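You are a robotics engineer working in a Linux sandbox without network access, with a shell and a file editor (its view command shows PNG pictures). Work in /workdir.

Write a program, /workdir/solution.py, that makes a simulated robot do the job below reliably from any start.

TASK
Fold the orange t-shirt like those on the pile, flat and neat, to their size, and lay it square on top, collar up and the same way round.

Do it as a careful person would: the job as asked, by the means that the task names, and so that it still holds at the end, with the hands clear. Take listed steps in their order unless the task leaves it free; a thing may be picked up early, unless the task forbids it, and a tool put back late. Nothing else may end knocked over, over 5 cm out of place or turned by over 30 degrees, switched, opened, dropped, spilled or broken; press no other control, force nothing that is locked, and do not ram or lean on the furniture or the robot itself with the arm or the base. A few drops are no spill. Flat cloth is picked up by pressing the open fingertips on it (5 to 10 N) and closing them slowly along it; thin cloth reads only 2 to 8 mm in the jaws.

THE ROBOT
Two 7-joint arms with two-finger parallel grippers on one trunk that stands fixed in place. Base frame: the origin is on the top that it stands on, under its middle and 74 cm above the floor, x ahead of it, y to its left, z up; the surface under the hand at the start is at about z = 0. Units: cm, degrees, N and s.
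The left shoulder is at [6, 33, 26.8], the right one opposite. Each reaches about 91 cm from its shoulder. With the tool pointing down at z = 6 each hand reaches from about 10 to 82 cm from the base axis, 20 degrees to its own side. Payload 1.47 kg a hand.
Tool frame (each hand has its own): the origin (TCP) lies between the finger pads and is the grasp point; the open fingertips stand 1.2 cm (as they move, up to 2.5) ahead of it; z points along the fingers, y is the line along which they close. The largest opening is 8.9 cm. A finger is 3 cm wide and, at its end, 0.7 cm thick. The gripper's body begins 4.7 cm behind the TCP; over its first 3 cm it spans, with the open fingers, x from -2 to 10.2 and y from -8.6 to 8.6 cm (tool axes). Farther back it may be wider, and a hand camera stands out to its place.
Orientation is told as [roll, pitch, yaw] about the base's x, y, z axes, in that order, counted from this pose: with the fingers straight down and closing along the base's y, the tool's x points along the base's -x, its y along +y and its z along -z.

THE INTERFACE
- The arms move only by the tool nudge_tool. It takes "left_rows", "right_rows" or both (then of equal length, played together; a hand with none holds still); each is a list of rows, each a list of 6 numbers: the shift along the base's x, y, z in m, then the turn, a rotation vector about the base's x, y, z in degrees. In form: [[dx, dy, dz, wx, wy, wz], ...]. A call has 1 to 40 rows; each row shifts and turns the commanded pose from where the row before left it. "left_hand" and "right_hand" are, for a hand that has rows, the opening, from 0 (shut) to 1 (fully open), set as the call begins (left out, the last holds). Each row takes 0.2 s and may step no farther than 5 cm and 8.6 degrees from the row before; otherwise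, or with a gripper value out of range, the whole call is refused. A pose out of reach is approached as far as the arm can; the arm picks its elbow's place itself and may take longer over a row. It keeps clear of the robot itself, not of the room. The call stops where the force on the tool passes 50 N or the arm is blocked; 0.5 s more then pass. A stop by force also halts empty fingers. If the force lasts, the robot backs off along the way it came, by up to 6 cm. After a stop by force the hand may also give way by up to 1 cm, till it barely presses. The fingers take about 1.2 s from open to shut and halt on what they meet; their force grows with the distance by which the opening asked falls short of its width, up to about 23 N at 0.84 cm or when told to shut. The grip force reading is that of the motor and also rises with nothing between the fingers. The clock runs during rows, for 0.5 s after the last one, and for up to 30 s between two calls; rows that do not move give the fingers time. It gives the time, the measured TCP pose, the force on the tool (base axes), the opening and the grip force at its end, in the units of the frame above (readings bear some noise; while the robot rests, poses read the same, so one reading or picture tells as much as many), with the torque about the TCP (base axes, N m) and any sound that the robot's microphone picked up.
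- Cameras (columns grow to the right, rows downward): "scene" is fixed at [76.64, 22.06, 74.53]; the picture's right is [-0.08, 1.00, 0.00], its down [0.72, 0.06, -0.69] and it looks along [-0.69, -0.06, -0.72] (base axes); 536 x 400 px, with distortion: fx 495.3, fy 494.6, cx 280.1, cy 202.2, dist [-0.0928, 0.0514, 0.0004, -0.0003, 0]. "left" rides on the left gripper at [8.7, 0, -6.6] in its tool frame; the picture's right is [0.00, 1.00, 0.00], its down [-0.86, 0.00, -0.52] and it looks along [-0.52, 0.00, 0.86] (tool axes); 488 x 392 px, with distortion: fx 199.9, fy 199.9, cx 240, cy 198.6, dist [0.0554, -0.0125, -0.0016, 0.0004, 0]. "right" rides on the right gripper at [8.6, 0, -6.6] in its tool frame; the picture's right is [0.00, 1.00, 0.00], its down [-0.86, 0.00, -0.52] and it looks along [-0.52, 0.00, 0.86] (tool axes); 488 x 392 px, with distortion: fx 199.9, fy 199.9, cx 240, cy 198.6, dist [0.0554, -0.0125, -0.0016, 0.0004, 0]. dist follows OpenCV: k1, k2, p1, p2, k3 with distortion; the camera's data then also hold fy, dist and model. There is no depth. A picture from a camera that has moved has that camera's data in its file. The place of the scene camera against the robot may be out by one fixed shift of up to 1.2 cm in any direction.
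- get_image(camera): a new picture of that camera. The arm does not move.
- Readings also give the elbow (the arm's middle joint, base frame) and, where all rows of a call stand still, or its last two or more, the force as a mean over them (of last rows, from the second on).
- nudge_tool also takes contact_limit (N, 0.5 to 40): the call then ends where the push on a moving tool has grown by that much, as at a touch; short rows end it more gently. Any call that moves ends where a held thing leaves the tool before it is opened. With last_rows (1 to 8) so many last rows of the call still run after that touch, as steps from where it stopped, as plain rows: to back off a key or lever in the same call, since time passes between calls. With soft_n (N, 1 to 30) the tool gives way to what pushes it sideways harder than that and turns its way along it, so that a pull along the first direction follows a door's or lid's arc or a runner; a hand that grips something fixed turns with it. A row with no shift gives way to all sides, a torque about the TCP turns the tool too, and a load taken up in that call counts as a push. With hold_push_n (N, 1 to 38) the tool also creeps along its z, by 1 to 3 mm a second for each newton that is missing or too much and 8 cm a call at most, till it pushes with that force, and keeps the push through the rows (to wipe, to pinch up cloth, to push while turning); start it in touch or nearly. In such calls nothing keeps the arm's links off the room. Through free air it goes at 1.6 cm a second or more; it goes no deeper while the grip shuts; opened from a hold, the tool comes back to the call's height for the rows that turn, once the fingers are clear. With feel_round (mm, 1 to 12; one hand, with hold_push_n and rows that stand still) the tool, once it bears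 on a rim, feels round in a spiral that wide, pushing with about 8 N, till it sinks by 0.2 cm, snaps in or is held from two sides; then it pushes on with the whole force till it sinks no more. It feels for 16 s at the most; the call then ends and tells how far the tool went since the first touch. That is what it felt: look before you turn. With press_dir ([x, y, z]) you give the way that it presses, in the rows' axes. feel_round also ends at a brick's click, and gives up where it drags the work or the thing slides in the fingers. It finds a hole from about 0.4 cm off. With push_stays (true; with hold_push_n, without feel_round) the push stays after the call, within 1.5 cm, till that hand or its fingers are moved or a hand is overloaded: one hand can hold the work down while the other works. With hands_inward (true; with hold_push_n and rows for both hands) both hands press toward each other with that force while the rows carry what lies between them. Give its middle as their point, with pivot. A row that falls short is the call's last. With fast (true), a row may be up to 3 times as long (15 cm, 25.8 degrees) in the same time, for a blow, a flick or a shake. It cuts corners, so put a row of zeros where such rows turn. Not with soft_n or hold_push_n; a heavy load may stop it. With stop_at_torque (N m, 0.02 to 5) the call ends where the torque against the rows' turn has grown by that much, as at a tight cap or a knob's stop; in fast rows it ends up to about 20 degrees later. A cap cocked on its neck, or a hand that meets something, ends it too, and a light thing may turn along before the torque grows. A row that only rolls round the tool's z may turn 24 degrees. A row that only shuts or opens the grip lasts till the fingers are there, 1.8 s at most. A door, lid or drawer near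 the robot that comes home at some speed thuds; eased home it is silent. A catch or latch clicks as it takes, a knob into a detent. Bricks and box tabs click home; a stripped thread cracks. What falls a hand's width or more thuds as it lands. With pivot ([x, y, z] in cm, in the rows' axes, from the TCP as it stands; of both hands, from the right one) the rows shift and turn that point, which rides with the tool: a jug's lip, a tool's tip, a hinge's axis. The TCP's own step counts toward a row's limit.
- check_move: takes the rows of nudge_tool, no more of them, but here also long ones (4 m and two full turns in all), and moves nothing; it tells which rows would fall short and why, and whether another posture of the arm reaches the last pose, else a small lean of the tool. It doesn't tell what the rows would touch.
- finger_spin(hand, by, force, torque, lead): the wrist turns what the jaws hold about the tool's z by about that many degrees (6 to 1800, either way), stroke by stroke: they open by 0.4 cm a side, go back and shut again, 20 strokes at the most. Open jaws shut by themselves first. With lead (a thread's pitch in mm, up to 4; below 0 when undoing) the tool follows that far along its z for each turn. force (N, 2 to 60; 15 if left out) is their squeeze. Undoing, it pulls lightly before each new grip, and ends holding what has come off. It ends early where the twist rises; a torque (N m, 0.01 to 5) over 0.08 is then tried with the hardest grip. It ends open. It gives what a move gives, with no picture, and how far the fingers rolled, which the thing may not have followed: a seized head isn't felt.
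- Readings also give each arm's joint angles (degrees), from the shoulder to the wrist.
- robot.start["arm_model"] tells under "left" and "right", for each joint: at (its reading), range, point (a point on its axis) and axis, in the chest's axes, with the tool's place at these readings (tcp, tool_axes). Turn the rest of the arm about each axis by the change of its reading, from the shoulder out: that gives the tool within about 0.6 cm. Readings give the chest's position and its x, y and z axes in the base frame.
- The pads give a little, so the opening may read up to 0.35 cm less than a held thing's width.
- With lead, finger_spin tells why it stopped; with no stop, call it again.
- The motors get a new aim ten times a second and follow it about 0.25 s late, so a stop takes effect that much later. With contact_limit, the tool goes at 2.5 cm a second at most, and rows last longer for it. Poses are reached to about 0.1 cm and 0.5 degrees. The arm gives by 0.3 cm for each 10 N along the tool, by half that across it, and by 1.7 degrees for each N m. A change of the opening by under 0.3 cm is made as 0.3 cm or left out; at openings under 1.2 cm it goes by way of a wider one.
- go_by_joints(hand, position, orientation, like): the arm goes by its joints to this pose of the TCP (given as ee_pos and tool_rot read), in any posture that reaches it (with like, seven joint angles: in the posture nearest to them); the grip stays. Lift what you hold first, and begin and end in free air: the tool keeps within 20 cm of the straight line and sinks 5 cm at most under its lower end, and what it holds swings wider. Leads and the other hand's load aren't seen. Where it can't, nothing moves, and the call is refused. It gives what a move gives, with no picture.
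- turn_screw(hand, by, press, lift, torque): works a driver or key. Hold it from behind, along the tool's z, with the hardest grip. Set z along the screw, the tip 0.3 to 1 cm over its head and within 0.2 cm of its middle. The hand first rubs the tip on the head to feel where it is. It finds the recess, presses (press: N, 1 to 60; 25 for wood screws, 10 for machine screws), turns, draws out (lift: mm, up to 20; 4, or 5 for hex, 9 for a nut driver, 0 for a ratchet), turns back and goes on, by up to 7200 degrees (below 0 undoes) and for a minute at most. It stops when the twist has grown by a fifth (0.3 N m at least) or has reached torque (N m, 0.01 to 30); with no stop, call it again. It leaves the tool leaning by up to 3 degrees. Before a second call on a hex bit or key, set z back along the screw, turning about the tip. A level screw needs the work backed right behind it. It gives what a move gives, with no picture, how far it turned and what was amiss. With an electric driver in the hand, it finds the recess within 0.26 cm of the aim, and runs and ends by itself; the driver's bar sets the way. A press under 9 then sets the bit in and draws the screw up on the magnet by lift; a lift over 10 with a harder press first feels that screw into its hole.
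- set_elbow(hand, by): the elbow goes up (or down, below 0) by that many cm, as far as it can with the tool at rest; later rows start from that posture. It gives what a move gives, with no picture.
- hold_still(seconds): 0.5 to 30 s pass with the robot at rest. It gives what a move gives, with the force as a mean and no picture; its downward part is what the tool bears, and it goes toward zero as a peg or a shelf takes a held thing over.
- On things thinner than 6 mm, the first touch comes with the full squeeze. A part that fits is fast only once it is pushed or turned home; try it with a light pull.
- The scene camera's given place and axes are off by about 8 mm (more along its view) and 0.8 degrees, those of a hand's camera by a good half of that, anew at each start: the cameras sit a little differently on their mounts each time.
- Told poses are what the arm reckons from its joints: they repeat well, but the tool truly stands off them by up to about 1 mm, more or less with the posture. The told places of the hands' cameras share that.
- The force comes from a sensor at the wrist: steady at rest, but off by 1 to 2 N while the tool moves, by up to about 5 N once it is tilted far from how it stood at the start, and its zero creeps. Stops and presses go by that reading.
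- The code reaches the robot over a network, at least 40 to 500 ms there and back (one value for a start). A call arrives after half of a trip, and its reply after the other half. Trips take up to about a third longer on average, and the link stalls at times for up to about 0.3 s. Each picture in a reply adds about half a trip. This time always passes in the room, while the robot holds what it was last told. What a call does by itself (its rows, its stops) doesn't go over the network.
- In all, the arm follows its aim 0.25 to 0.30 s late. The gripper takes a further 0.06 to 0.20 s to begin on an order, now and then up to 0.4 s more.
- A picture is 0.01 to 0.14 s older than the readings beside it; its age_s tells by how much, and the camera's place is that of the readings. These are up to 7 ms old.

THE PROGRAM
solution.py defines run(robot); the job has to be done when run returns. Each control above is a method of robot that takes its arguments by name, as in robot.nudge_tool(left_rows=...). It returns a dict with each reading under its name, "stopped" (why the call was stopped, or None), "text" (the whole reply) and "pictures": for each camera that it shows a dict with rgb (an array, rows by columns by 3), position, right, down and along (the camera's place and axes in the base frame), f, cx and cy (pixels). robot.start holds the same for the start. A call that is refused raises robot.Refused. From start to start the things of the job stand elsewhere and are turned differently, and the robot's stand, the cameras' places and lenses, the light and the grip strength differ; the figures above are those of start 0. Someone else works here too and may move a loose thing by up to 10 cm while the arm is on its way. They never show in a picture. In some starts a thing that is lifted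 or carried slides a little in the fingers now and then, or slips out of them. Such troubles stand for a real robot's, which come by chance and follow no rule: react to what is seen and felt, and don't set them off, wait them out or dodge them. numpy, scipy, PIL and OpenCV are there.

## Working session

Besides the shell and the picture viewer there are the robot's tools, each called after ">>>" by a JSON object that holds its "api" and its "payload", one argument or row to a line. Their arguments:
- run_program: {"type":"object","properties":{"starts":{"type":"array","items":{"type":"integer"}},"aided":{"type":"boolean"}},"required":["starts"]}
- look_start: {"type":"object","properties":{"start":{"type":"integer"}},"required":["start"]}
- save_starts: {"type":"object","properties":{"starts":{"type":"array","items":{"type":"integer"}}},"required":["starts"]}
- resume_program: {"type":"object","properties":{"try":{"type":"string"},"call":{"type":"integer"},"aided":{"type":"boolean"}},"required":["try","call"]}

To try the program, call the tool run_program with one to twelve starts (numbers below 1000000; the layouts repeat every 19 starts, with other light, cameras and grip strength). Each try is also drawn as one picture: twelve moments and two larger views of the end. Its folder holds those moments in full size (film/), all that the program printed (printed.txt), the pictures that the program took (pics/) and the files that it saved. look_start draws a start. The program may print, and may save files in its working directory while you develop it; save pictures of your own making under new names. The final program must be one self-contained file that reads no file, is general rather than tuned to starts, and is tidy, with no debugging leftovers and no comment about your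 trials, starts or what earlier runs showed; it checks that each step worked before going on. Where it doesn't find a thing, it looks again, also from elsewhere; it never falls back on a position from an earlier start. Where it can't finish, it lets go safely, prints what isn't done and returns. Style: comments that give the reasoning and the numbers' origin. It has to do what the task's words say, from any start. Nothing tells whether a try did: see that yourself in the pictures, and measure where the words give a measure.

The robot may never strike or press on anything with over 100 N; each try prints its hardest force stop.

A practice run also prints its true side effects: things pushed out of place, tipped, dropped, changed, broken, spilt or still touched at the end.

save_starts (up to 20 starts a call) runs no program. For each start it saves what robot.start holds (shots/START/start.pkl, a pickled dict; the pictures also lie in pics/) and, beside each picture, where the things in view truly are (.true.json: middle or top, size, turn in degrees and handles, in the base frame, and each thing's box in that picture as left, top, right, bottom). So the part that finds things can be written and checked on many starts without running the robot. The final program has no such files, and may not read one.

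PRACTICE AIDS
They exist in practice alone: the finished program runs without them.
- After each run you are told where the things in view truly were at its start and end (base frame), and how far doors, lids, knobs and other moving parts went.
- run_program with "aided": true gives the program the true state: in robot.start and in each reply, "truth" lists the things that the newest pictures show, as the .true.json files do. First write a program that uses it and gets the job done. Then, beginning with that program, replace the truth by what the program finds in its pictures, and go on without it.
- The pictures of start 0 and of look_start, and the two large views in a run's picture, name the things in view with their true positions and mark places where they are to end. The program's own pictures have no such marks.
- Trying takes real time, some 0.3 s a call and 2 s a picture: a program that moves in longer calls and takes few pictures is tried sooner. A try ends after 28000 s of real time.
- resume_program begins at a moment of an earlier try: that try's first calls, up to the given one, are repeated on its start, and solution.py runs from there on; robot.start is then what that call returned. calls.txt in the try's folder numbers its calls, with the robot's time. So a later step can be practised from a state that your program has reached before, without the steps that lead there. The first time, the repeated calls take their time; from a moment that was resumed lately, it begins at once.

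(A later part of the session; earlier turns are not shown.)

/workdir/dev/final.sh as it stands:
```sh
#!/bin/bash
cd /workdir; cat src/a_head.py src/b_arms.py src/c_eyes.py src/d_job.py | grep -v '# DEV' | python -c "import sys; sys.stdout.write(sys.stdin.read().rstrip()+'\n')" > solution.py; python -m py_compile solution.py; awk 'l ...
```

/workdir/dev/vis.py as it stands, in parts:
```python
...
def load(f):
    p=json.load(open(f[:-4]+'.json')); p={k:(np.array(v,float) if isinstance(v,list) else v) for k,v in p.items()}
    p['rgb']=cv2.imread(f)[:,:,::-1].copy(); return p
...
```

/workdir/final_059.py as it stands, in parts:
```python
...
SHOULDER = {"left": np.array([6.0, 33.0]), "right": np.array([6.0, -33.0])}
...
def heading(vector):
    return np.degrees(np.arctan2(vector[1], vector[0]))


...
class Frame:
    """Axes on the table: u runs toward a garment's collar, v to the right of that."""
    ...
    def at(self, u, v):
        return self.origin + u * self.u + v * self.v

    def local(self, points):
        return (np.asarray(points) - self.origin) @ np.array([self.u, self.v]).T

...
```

>>> {"api": "run_program", "payload": {
  "starts": [259,278,297,316,335,354,373,392,411,430,449,468],
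  "aided": true
}}

```text
start 259: the program ran to its end; ended at 189 s after 108 calls; force stops 0; side effects: none; picture: runs/065_start259/film.png
truly, at the start (base frame, cm): orange t-shirt middle [33.0, 12.6, 0.2], its own corners (two of the hem, then the upper outer ends) [[58.2, 8.6, 0.2], [36.7, -12.5, 0.3], [9.5, 3.7, 0.3], [42.3, 36.0, 0.3]], the middle of its top edge [20.4, 25.5, 0.2], 100% lying open; folded orange t-shirt middle [65.0, 47.5, 5.1], turned 55.0 degrees; folded orange t-shirt middle [64.4, 47.7, 3.0], turned 57.0 degrees; folded orange t-shirt middle [64.5, 46.9, 1.0], turned 54.0 degrees
truly, at the end (base frame, cm): orange t-shirt middle [45.2, 21.4, 1.2], its own corners (two of the hem, then the upper outer ends) [[54.7, 18.3, 0.8], [48.6, 12.1, 0.5], [49.4, 23.9, 1.0], [43.2, 17.3, 1.4]], the middle of its top edge [53.7, 15.2, 0.2], 27% lying open
Not done: the shirt is on the pile, but this practice build stops after the turn.

start 278: the program ran to its end; ended at 224 s after 108 calls; force stops 0; side effects: none; picture: runs/065_start278/film.png
truly, at the start (base frame, cm): orange t-shirt middle [33.0, 12.6, 0.2], its own corners (two of the hem, then the upper outer ends) [[58.2, 8.6, 0.2], [36.7, -12.5, 0.3], [9.5, 3.7, 0.3], [42.3, 36.0, 0.3]], the middle of its top edge [20.4, 25.5, 0.2], 100% lying open; folded orange t-shirt middle [65.0, 47.5, 5.1], turned 55.0 degrees; folded orange t-shirt middle [64.4, 47.7, 3.0], turned 56.0 degrees; folded orange t-shirt middle [64.6, 46.9, 1.0], turned 54.0 degrees
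truly, at the end (base frame, cm): orange t-shirt middle [42.2, 23.6, 1.2], its own corners (two of the hem, then the upper outer ends) [[50.7, 20.3, 0.5], [43.5, 13.7, 0.7], [46.8, 24.7, 1.0], [41.4, 20.2, 1.0]], the middle of its top edge [49.0, 15.4, 0.2], 29% lying open
Not done: the shirt is on the pile, but this practice build stops after the turn.

start 297: the program ran to its end; ended at 182 s after 108 calls; force stops 0; side effects: none; picture: runs/065_start297/film.png
truly, at the start (base frame, cm): orange t-shirt middle [33.0, 12.6, 0.2], its own corners (two of the hem, then the upper outer ends) [[58.2, 8.6, 0.2], [36.7, -12.5, 0.3], [9.5, 3.7, 0.3], [42.3, 36.0, 0.3]], the middle of its top edge [20.4, 25.5, 0.2], 100% lying open; folded orange t-shirt middle [65.0, 47.5, 5.1], turned 55.0 degrees; folded orange t-shirt middle [64.4, 47.7, 3.0], turned 56.0 degrees; folded orange t-shirt middle [64.6, 46.9, 1.0], turned 54.0 degrees
truly, at the end (base frame, cm): orange t-shirt middle [45.8, 20.4, 1.2], its own corners (two of the hem, then the upper outer ends) [[57.1, 19.9, 0.6], [47.6, 9.5, 0.8], [50.2, 22.0, 0.8], [45.1, 16.1, 1.4]], the middle of its top edge [53.1, 12.4, 0.2], 30% lying open
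Not done: the shirt is on the pile, but this practice build stops after the turn.

start 316: the program ran to its end; ended at 181 s after 107 calls; force stops 0; side effects: none; picture: runs/065_start316/film.png
truly, at the start (base frame, cm): orange t-shirt middle [33.0, 12.6, 0.2], its own corners (two of the hem, then the upper outer ends) [[58.2, 8.6, 0.2], [36.7, -12.5, 0.3], [9.5, 3.7, 0.3], [42.3, 36.0, 0.3]], the middle of its top edge [20.4, 25.5, 0.2], 100% lying open; folded orange t-shirt middle [65.0, 47.5, 5.1], turned 55.0 degrees; folded orange t-shirt middle [64.4, 47.7, 3.0], turned 56.0 degrees; folded orange t-shirt middle [64.6, 46.9, 1.0], turned 54.0 degrees; hard hat middle [46.7, 87.7, 7.0], turned 125.0 degrees
truly, at the end (base frame, cm): orange t-shirt middle [40.7, 15.2, 1.2], its own corners (two of the hem, then the upper outer ends) [[52.1, 13.8, 0.5], [43.0, 5.5, 0.8], [44.2, 16.9, 0.8], [40.3, 9.5, 1.8]], the middle of its top edge [47.0, 6.7, 0.2], 30% lying open; folded orange t-shirt middle [65.0, 47.5, 5.1], turned 55.0 degrees; folded orange t-shirt middle [64.4, 47.7, 3.0], turned 56.0 degrees; folded orange t-shirt middle [64.6, 46.9, 1.0], turned 54.0 degrees
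Not done: the shirt is on the pile, but this practice build stops after the turn.

start 335: the program ran to its end; ended at 233 s after 140 calls; force stops 0; side effects: none; picture: runs/065_start335/film.png
truly, at the start (base frame, cm): orange t-shirt middle [33.0, 12.6, 0.2], its own corners (two of the hem, then the upper outer ends) [[58.2, 8.6, 0.2], [36.7, -12.5, 0.3], [9.5, 3.7, 0.3], [42.3, 36.0, 0.3]], the middle of its top edge [20.4, 25.5, 0.2], 100% lying open; folded orange t-shirt middle [65.0, 47.5, 5.1], turned 55.0 degrees; folded orange t-shirt middle [64.4, 47.7, 3.0], turned 57.0 degrees; folded orange t-shirt middle [64.5, 46.9, 1.0], turned 54.0 degrees
truly, at the end (base frame, cm): orange t-shirt middle [46.3, 20.0, 1.1], its own corners (two of the hem, then the upper outer ends) [[59.2, 21.1, 1.4], [47.3, 9.0, 0.5], [50.8, 21.3, 0.5], [48.1, 15.1, 0.9]], the middle of its top edge [53.6, 12.9, 0.2], 31% lying open
Trouble: a pinch did not take all plies of the fold.
Trouble: a pinch did not take all plies of the fold.
Not done: the shirt is on the pile, but this practice build stops after the turn.

start 354: the program ran to its end; ended at 185 s after 107 calls; force stops 0; side effects: none; picture: runs/065_start354/film.png
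truly, at the start (base frame, cm): orange t-shirt middle [33.0, 12.6, 0.2], its own corners (two of the hem, then the upper outer ends) [[58.2, 8.6, 0.2], [36.7, -12.5, 0.3], [9.5, 3.7, 0.3], [42.3, 36.0, 0.3]], the middle of its top edge [20.4, 25.5, 0.2], 100% lying open; folded orange t-shirt middle [65.0, 47.5, 5.1], turned 55.0 degrees; folded orange t-shirt middle [64.4, 47.7, 3.0], turned 57.0 degrees; folded orange t-shirt middle [64.5, 46.9, 1.0], turned 54.0 degrees
truly, at the end (base frame, cm): orange t-shirt middle [42.0, 24.3, 1.2], its own corners (two of the hem, then the upper outer ends) [[51.2, 22.4, 1.2], [43.5, 14.1, 0.5], [45.6, 25.7, 0.5], [41.6, 20.4, 1.5]], the middle of its top edge [51.5, 18.5, 0.2], 31% lying open; folded orange t-shirt middle [65.0, 47.5, 5.1], turned 55.0 degrees; folded orange t-shirt middle [64.4, 47.7, 3.0], turned 57.0 degrees; folded orange t-shirt middle [64.5, 46.9, 1.0], turned 54.0 degrees
Not done: the shirt is on the pile, but this practice build stops after the turn.

start 373: the program ran to its end; ended at 188 s after 109 calls; force stops 0; side effects: none; picture: runs/065_start373/film.png
truly, at the start (base frame, cm): orange t-shirt middle [33.0, 12.6, 0.2], its own corners (two of the hem, then the upper outer ends) [[58.2, 8.6, 0.2], [36.7, -12.5, 0.3], [9.5, 3.7, 0.3], [42.3, 36.0, 0.3]], the middle of its top edge [20.4, 25.5, 0.2], 100% lying open; folded orange t-shirt middle [65.0, 47.5, 5.1], turned 55.0 degrees; folded orange t-shirt middle [64.4, 47.7, 3.0], turned 57.0 degrees; folded orange t-shirt middle [64.5, 46.9, 1.0], turned 54.0 degrees
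truly, at the end (base frame, cm): orange t-shirt middle [45.7, 20.6, 1.2], its own corners (two of the hem, then the upper outer ends) [[54.1, 17.9, 0.6], [49.1, 11.9, 0.5], [48.9, 22.3, 1.3], [44.6, 15.4, 1.4]], the middle of its top edge [53.5, 13.2, 0.2], 29% lying open; folded orange t-shirt middle [65.0, 47.5, 5.1], turned 55.0 degrees
Not done: the shirt is on the pile, but this practice build stops after the turn.

start 392: the program ran to its end; ended at 226 s after 108 calls; force stops 0; side effects: none; picture: runs/065_start392/film.png
truly, at the start (base frame, cm): orange t-shirt middle [33.0, 12.6, 0.2], its own corners (two of the hem, then the upper outer ends) [[58.2, 8.6, 0.2], [36.7, -12.5, 0.3], [9.5, 3.7, 0.3], [42.3, 36.0, 0.3]], the middle of its top edge [20.4, 25.5, 0.2], 100% lying open; folded orange t-shirt middle [65.0, 47.5, 5.1], turned 55.0 degrees; folded orange t-shirt middle [64.4, 47.7, 3.0], turned 57.0 degrees; folded orange t-shirt middle [64.5, 46.9, 1.0], turned 54.0 degrees
truly, at the end (base frame, cm): orange t-shirt middle [40.7, 15.4, 1.2], its own corners (two of the hem, then the upper outer ends) [[49.4, 12.9, 0.6], [43.7, 6.6, 0.7], [44.1, 17.8, 1.2], [39.0, 10.8, 1.5]], the middle of its top edge [48.2, 7.4, 0.2], 28% lying open; folded orange t-shirt middle [65.0, 47.5, 5.1], turned 55.0 degrees
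Not done: the shirt is on the pile, but this practice build stops after the turn.

start 411: the program ran to its end; ended at 258 s after 140 calls; force stops 0; side effects: none; picture: runs/065_start411/film.png
truly, at the start (base frame, cm): orange t-shirt middle [33.0, 12.6, 0.2], its own corners (two of the hem, then the upper outer ends) [[58.2, 8.6, 0.2], [36.7, -12.5, 0.3], [9.5, 3.7, 0.3], [42.3, 36.0, 0.3]], the middle of its top edge [20.4, 25.5, 0.2], 100% lying open; folded orange t-shirt middle [65.0, 47.5, 5.1], turned 55.0 degrees; folded orange t-shirt middle [64.4, 47.7, 3.0], turned 56.0 degrees; folded orange t-shirt middle [64.6, 46.9, 1.0], turned 54.0 degrees
truly, at the end (base frame, cm): orange t-shirt middle [45.5, 20.1, 1.2], its own corners (two of the hem, then the upper outer ends) [[54.1, 16.6, 0.6], [48.2, 11.4, 0.5], [50.1, 21.5, 1.2], [44.2, 16.9, 1.1]], the middle of its top edge [52.9, 12.3, 0.2], 29% lying open
Trouble: a pinch did not take all plies of the fold.
Trouble: a pinch did not take all plies of the fold.
Not done: the shirt is on the pile, but this practice build stops after the turn.

start 430: the program ran to its end; ended at 190 s after 108 calls; force stops 0; side effects: none; picture: runs/065_start430/film.png
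truly, at the start (base frame, cm): orange t-shirt middle [33.0, 12.6, 0.2], its own corners (two of the hem, then the upper outer ends) [[58.2, 8.6, 0.2], [36.7, -12.5, 0.3], [9.5, 3.7, 0.3], [42.3, 36.0, 0.3]], the middle of its top edge [20.4, 25.5, 0.2], 100% lying open; folded orange t-shirt middle [65.0, 47.5, 5.1], turned 55.0 degrees; folded orange t-shirt middle [64.4, 47.7, 3.0], turned 57.0 degrees; folded orange t-shirt middle [64.5, 46.9, 1.0], turned 54.0 degrees
truly, at the end (base frame, cm): orange t-shirt middle [42.2, 23.7, 1.3], its own corners (two of the hem, then the upper outer ends) [[50.5, 20.8, 0.4], [44.3, 15.6, 0.5], [46.8, 25.2, 0.9], [40.6, 19.5, 1.3]], the middle of its top edge [49.7, 15.5, 0.2], 28% lying open; folded orange t-shirt middle [65.0, 47.5, 5.1], turned 55.0 degrees; folded orange t-shirt middle [64.4, 47.7, 3.0], turned 57.0 degrees; folded orange t-shirt middle [64.5, 46.9, 1.0], turned 54.0 degrees
Not done: the shirt is on the pile, but this practice build stops after the turn.

start 449: the program ran to its end; ended at 188 s after 108 calls; force stops 0; side effects: none; picture: runs/065_start449/film.png
truly, at the start (base frame, cm): orange t-shirt middle [33.0, 12.6, 0.2], its own corners (two of the hem, then the upper outer ends) [[58.2, 8.6, 0.2], [36.7, -12.5, 0.3], [9.5, 3.7, 0.3], [42.3, 36.0, 0.3]], the middle of its top edge [20.4, 25.5, 0.2], 100% lying open; folded orange t-shirt middle [65.0, 47.5, 5.1], turned 55.0 degrees; folded orange t-shirt middle [64.4, 47.7, 3.0], turned 57.0 degrees; folded orange t-shirt middle [64.5, 46.9, 1.0], turned 54.0 degrees
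truly, at the end (base frame, cm): orange t-shirt middle [45.5, 20.2, 1.1], its own corners (two of the hem, then the upper outer ends) [[57.9, 19.0, 0.9], [46.7, 9.1, 0.7], [49.7, 20.5, 0.5], [48.0, 14.6, 0.8]], the middle of its top edge [51.9, 12.6, 0.2], 30% lying open
Not done: the shirt is on the pile, but this practice build stops after the turn.

start 468: the program ran to its end; ended at 189 s after 107 calls; force stops 0; side effects: none; picture: runs/065_start468/film.png
truly, at the start (base frame, cm): orange t-shirt middle [33.0, 12.6, 0.2], its own corners (two of the hem, then the upper outer ends) [[58.2, 8.6, 0.2], [36.7, -12.5, 0.3], [9.5, 3.7, 0.3], [42.3, 36.0, 0.3]], the middle of its top edge [20.4, 25.5, 0.2], 100% lying open; folded orange t-shirt middle [65.0, 47.5, 5.1], turned 55.0 degrees; folded orange t-shirt middle [64.4, 47.7, 3.0], turned 57.0 degrees; folded orange t-shirt middle [64.5, 46.9, 1.0], turned 54.0 degrees; hard hat middle [46.6, 87.7, 7.0], turned 125.0 degrees
truly, at the end (base frame, cm): orange t-shirt middle [40.6, 15.1, 1.3], its own corners (two of the hem, then the upper outer ends) [[48.7, 12.3, 0.6], [43.0, 5.9, 0.5], [43.4, 16.7, 1.5], [39.3, 10.0, 1.6]], the middle of its top edge [47.9, 7.0, 0.2], 29% lying open; folded orange t-shirt middle [65.0, 47.5, 5.1], turned 55.0 degrees
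Not done: the shirt is on the pile, but this practice build stops after the turn.
```

```bash
cd /workdir && dev/final.sh && python dev/t34.py tmp/a.png 065; grep -h PINCH runs/065_start*/log.txt | tr '\n' ' '; for d in runs/065_start*; do echo $d $(grep -h PINCH $d/log.txt | cut -d' ' -f2-); done
```

```text
1062 solution.py
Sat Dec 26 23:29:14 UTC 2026
PINCH [0.36, 0.39] PINCH [0.24, 0.36] PINCH [0.39, 0.27] PINCH [0.72, 0.63] PINCH [0.36, 0.36] PINCH [0.52, 0.28] PINCH [0.32, 0.28] PINCH [0.56, 0.64] PINCH [0.32, 0.24] PINCH [0.4, 0.24] PINCH [0.32, 0.32] PINCH [0.48, 0.56] PINCH [0.39, 0.39] PINCH [0.45, 0.36] PINCH [0.36, 0.45] PINCH [0.56, 0.67] PINCH [0.32, 0.38] PINCH [0.38, 0.26] PINCH [0.35, 0.29] PINCH [0.38, 0.64] PINCH [0.38, 0.64] PINCH [0.38, 0.61] PINCH [0.46, 0.34] PINCH [0.27, 0.27] PINCH [0.34, 0.27] PINCH [0.68, 0.68] PINCH [0.53, 0.35] PINCH [0.24, 0.35] PINCH [0.32, 0.32] PINCH [0.66, 0.59] PINCH [0.38, 0.35] PINCH [0.38, 0.29] PINCH [0.32, 0.45] PINCH [0.48, 0.61] PINCH [0.29, 0.36] PINCH [0.52, 0.29] PINCH [0.31, 0.36] PINCH [0.39, 0.68] PINCH [0.36, 0.65] PINCH [0.36, 0.65] PINCH [0.29, 0.4] PINCH [0.44, 0.53] PINCH [0.35, 0.4] PINCH [0.4, 0.79] PINCH [0.43, 0.4] PINCH [0.49, 0.36] PINCH [0.4, 0.4] PINCH [0.49, 0.63] PINCH [0.38, 0.38] PINCH [0.29, 0.26] PINCH [0.32, 0.35] PINCH [0.51, 0.67] runs/065_start259 [0.36, 0.39] [0.24, 0.36] [0.39, 0.27] [0.72, 0.63]
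runs/065_start278 [0.36, 0.36] [0.52, 0.28] [0.32, 0.28] [0.56, 0.64]
runs/065_start297 [0.32, 0.24] [0.4, 0.24] [0.32, 0.32] [0.48, 0.56]
runs/065_start316 [0.39, 0.39] [0.45, 0.36] [0.36, 0.45] [0.56, 0.67]
runs/065_start335 [0.32, 0.38] [0.38, 0.26] [0.35, 0.29] [0.38, 0.64] [0.38, 0.64] [0.38, 0.61]
runs/065_start354 [0.46, 0.34] [0.27, 0.27] [0.34, 0.27] [0.68, 0.68]
runs/065_start373 [0.53, 0.35] [0.24, 0.35] [0.32, 0.32] [0.66, 0.59]
runs/065_start392 [0.38, 0.35] [0.38, 0.29] [0.32, 0.45] [0.48, 0.61]
runs/065_start411 [0.29, 0.36] [0.52, 0.29] [0.31, 0.36] [0.39, 0.68] [0.36, 0.65] [0.36, 0.65]
runs/065_start430 [0.29, 0.4] [0.44, 0.53] [0.35, 0.4] [0.4, 0.79]
runs/065_start449 [0.43, 0.4] [0.49, 0.36] [0.4, 0.4] [0.49, 0.63]
runs/065_start468 [0.38, 0.38] [0.29, 0.26] [0.32, 0.35] [0.51, 0.67]
```

View /workdir/tmp/a.png

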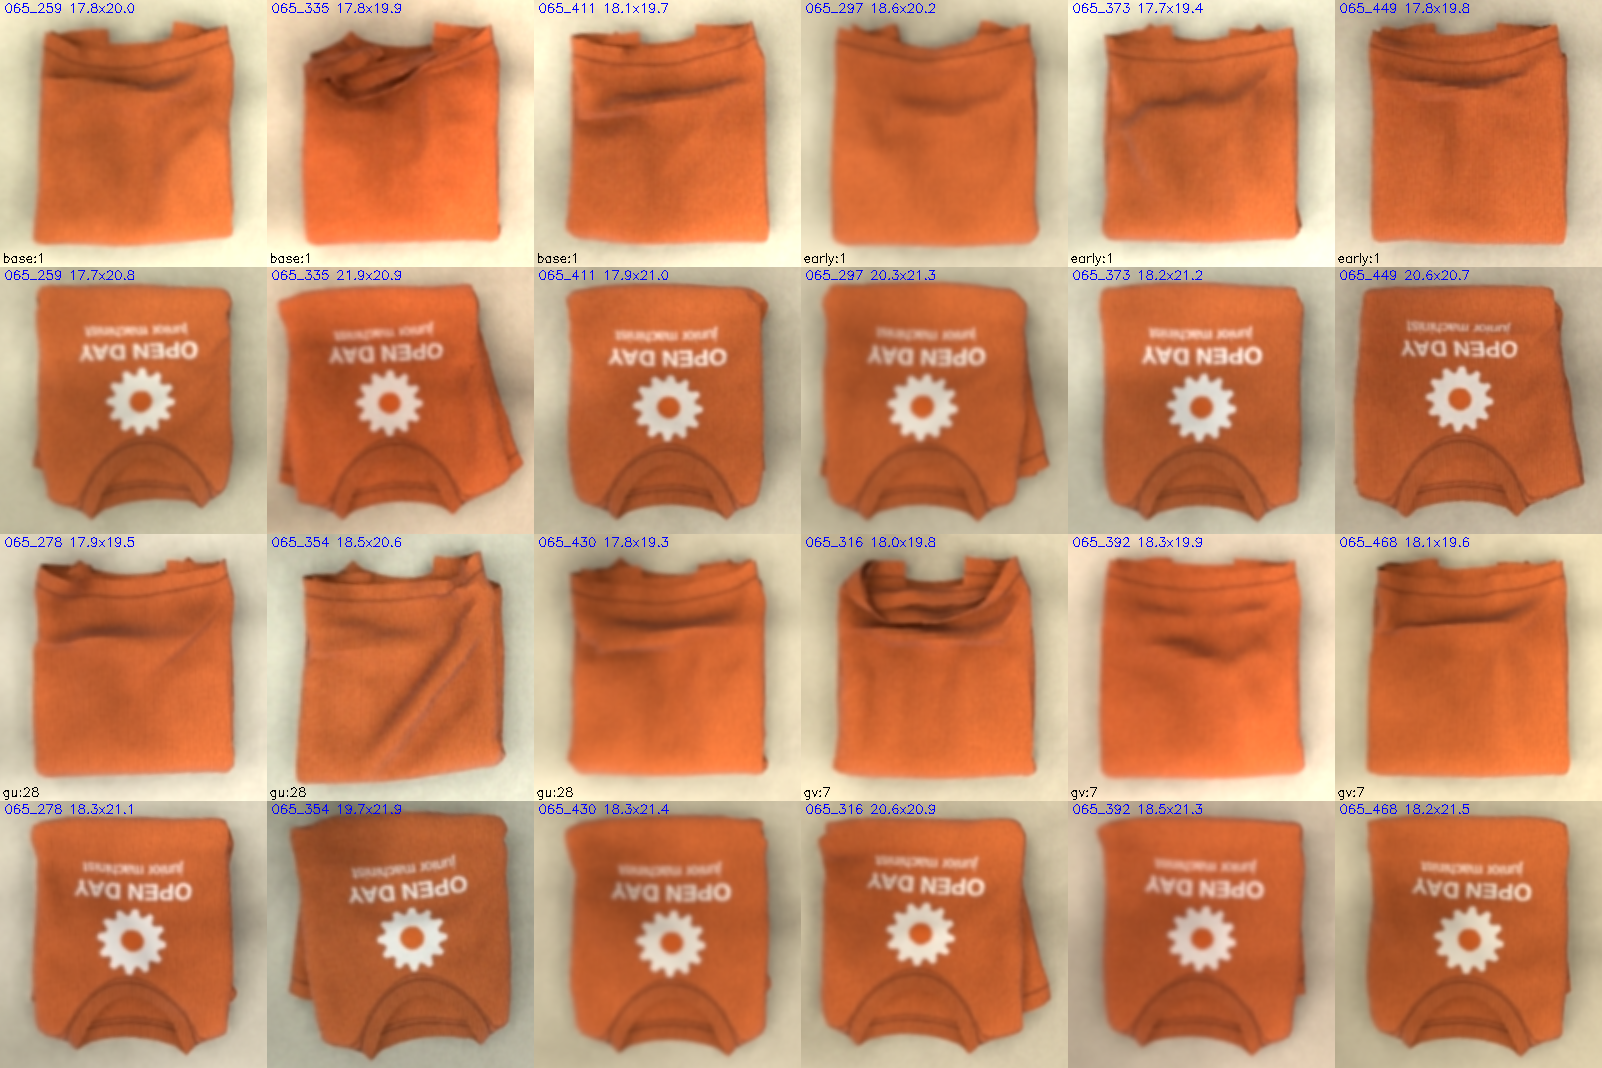

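```bash
cd /workdir && cat > dev/tn.py <<'E'
import sys,glob,pickle,numpy as np,cv2
rows=[]
for r in sys.argv[2:]:
    ims=[]
    for f in sorted(glob.glob(f'/workdir/runs/{r}/p*_turn*.pkl'))[-5:]:
        im=np.asarray(pickle.load(open(f,'rb'))['rgb']).astype(np.float32)[0:290,40:450]
        im=np.ascontiguousarray(np.clip(im*1.25,0,255).astype(np.uint8)); cv2.putText(im,r+f[-10:-4],(4,14),0,0.5,(0,255,0),1); ims.append(im)
    rows.append(np.hstack(ims))
cv2.imwrite(sys.argv[1],cv2.cvtColor(np.vstack(rows),cv2.COLOR_RGB2BGR))
E
python dev/tn.py tmp/a.png 065_start259 065_start297 065_start449 065_start316
```

```text
(no output)
```

View /workdir/tmp/a.png

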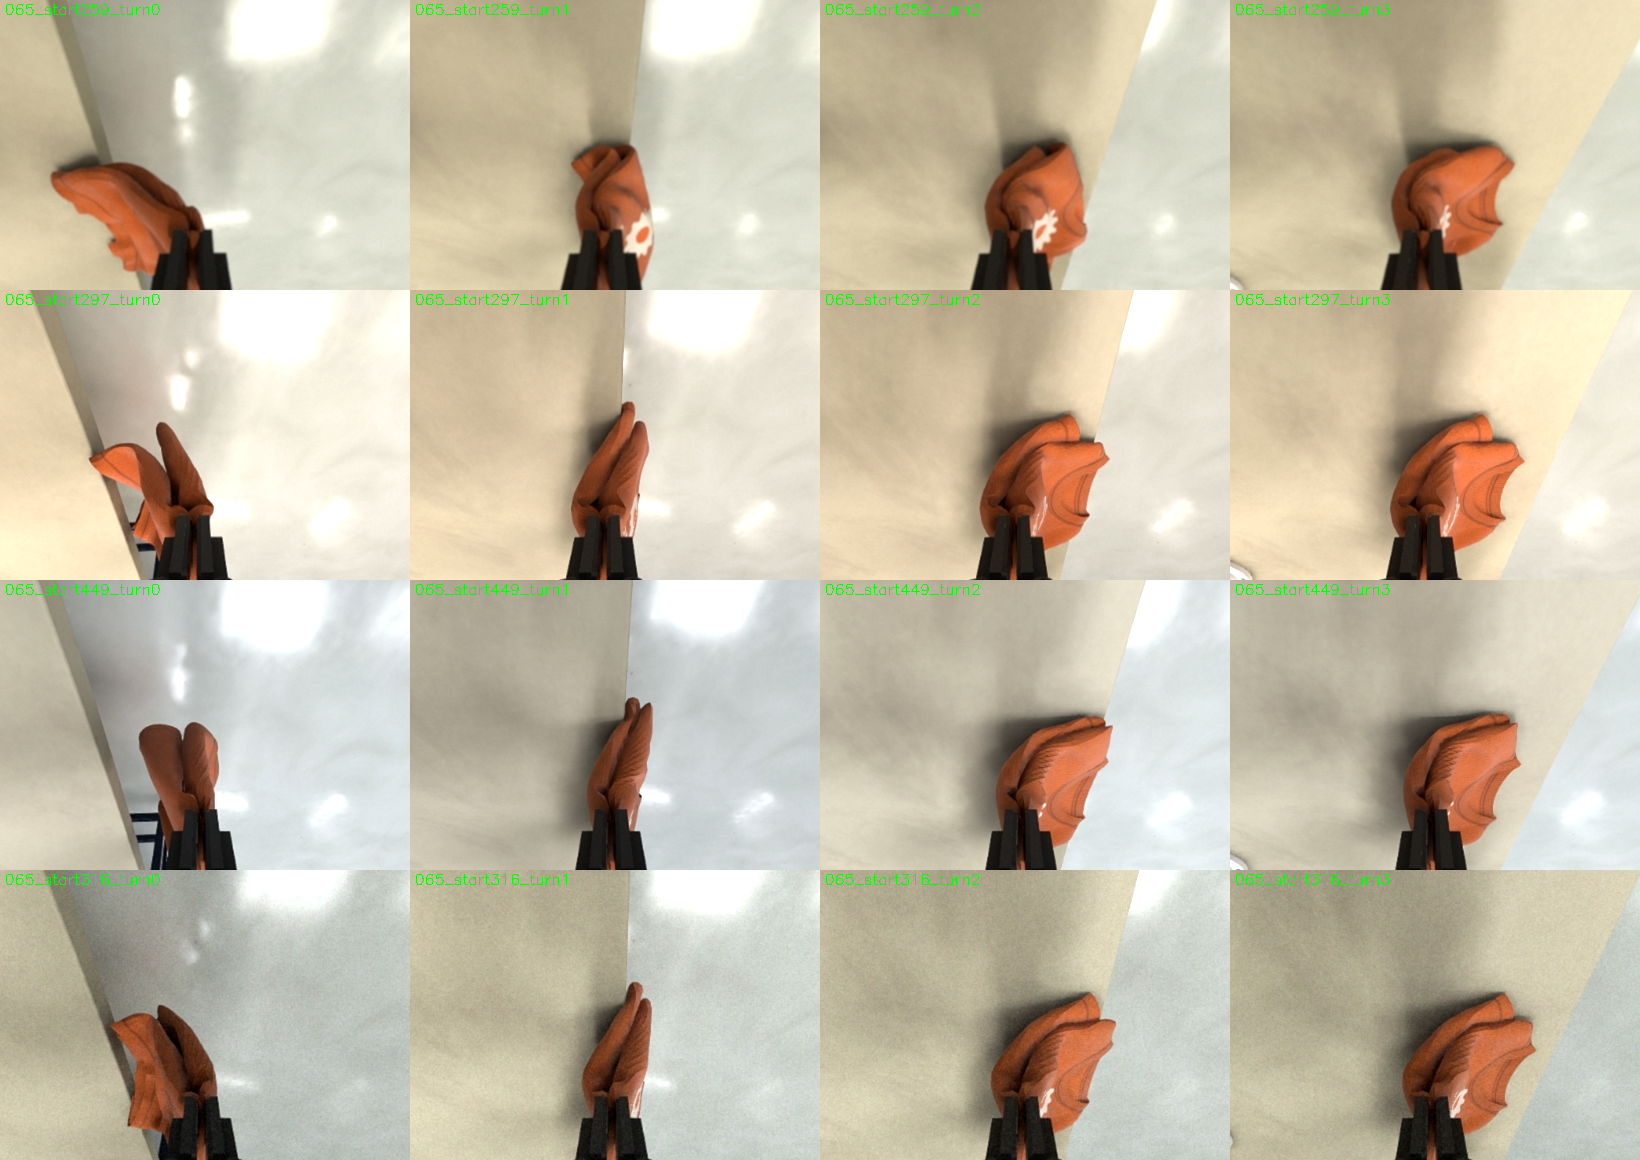

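```bash
cd /workdir && python dev/tn.py tmp/a.png 065_start278 065_start354 065_start430 065_start335 && python - <<'E'
import pickle,glob,numpy as np,json
exec(open('/workdir/final_059.py').read())
seen={}
for d in glob.glob('shots/*'):
    st=int(d.split('/')[1]); T=json.load(open(d+'/pics/000_right.true.json'))
    T=T if isinstance(T,list) else T.get('things',T)
    S=[t for t in T if t['name']=='orange t-shirt']
    if S: seen[st%19]=np.array(S[0]['corners'])[:,:2]
LAY=np.array([[65.9,45.1,124],[66.7,46,110],[63.5,45,133],[68.2,40.9,116],[59.7,40.7,109],[61.9,43.8,107],[63.3,38.9,104],[63,44.6,155],[65.7,46.2,125],[64.7,41.3,147],[63.7,42.6,116],[64.2,40.9,108],[65,47.5,145],[59.8,35,167],[64.7,44.4,146],[62.2,41.4,167],[63.7,44.5,152],[60.5,44.2,143],[64.7,46.8,128]])
for k in sorted(seen):
    C=seen[k]; F=Frame(C[:2].mean(0),heading(C[0]-C[1])+90); sh=F.local(SHOULDER['left']); room=F.local(LAY[k,:2])[1]; gv=min(room-30,14)
    d=lambda p:(50.5-(p[0]-p[1]))/2**.5
    print('L%-2d ang %.0f shoulder u %.1f v %.1f gv %.1f | gap at v-9,v+9: %.1f %.1f | now: grip from shoulder %.1f d %.1f | 27: %.1f d %.1f | 25: %.1f'%(k,F.angle,*sh,gv,d(F.at(0,gv-9)),d(F.at(0,gv+9)),np.hypot(sh[0]-25,sh[1]-gv),d(F.at(23,gv)),np.hypot(25,sh[1]-gv),d(F.at(sh[0]-27,gv)),np.hypot(23,sh[1]-gv)))
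E
```

```text
L0  ang 34 shoulder u -30.2 v -27.8 gv -34.6 | gap at v-9,v+9: 64.4 46.8 | now: grip from shoulder 55.7 d 51.1 | 27: 25.9 d 66.9 | 25: 24.0
L1  ang 38 shoulder u -27.3 v -29.9 gv -32.8 | gap at v-9,v+9: 63.2 45.4 | now: grip from shoulder 52.4 d 51.5 | 27: 25.2 d 60.8 | 25: 23.2
L2  ang 36 shoulder u -29.0 v -29.0 gv -34.9 | gap at v-9,v+9: 65.0 47.2 | now: grip from shoulder 54.3 d 52.5 | 27: 25.7 d 64.9 | 25: 23.7
L3  ang 33 shoulder u -33.0 v -29.7 gv -32.0 | gap at v-9,v+9: 59.3 41.6 | now: grip from shoulder 58.0 d 45.8 | 27: 25.1 d 62.4 | 25: 23.1
L4  ang 127 shoulder u 20.5 v -6.9 gv 10.4 | gap at v-9,v+9: 33.3 31.0 | now: grip from shoulder 17.9 d 54.9 | 27: 30.4 d 25.8 | 25: 28.8
L5  ang 30 shoulder u -36.7 v -25.0 gv -36.2 | gap at v-9,v+9: 65.0 47.6 | now: grip from shoulder 62.7 d 50.4 | 27: 27.4 d 72.5 | 25: 25.6
L6  ang 35 shoulder u -27.9 v -28.8 gv -31.1 | gap at v-9,v+9: 60.9 43.2 | now: grip from shoulder 52.9 d 47.9 | 27: 25.1 d 62.0 | 25: 23.1
L7  ang 41 shoulder u -28.2 v -28.9 gv -30.3 | gap at v-9,v+9: 63.2 45.2 | now: grip from shoulder 53.2 d 52.6 | 27: 25.0 d 58.0 | 25: 23.0
L8  ang 133 shoulder u 22.2 v -8.5 gv 14.0 | gap at v-9,v+9: 32.1 31.5 | now: grip from shoulder 22.6 d 54.8 | 27: 33.6 d 27.0 | 25: 32.1
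L9  ang 33 shoulder u -31.2 v -31.2 gv -36.6 | gap at v-9,v+9: 62.1 44.6 | now: grip from shoulder 56.5 d 48.4 | 27: 25.6 d 65.9 | 25: 23.6
L10 ang 35 shoulder u -32.2 v -30.4 gv -35.0 | gap at v-9,v+9: 62.7 45.0 | now: grip from shoulder 57.3 d 49.9 | 27: 25.4 d 63.9 | 25: 23.5
L11 ang 34 shoulder u -30.6 v -28.7 gv -33.1 | gap at v-9,v+9: 61.9 44.2 | now: grip from shoulder 55.8 d 48.5 | 27: 25.4 d 64.5 | 25: 23.4
L12 ang 30 shoulder u -32.9 v -31.5 gv -44.4 | gap at v-9,v+9: 67.5 50.2 | now: grip from shoulder 59.3 d 52.9 | 27: 28.1 d 74.2 | 25: 26.4
L13 ang 31 shoulder u -28.8 v -28.5 gv -32.2 | gap at v-9,v+9: 60.4 42.9 | now: grip from shoulder 53.9 d 46.2 | 27: 25.3 d 64.8 | 25: 23.3
L14 ang 31 shoulder u -31.3 v -29.6 gv -39.0 | gap at v-9,v+9: 65.2 47.7 | now: grip from shoulder 57.1 d 50.9 | 27: 26.7 d 70.3 | 25: 24.8
L15 ang 34 shoulder u -27.0 v -31.0 gv -36.7 | gap at v-9,v+9: 64.0 46.3 | now: grip from shoulder 52.3 d 50.7 | 27: 25.6 d 65.5 | 25: 23.7
L16 ang 130 shoulder u 21.4 v -11.0 gv 10.5 | gap at v-9,v+9: 32.4 30.9 | now: grip from shoulder 21.8 d 54.6 | 27: 33.0 d 26.1 | 25: 31.5
L17 ang 37 shoulder u -29.4 v -28.5 gv -34.9 | gap at v-9,v+9: 65.8 48.0 | now: grip from shoulder 54.8 d 53.6 | 27: 25.8 d 65.0 | 25: 23.9
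L18 ang 33 shoulder u -30.5 v -29.1 gv -39.0 | gap at v-9,v+9: 66.8 49.2 | now: grip from shoulder 56.3 d 53.1 | 27: 26.9 d 70.2 | 25: 25.0
```

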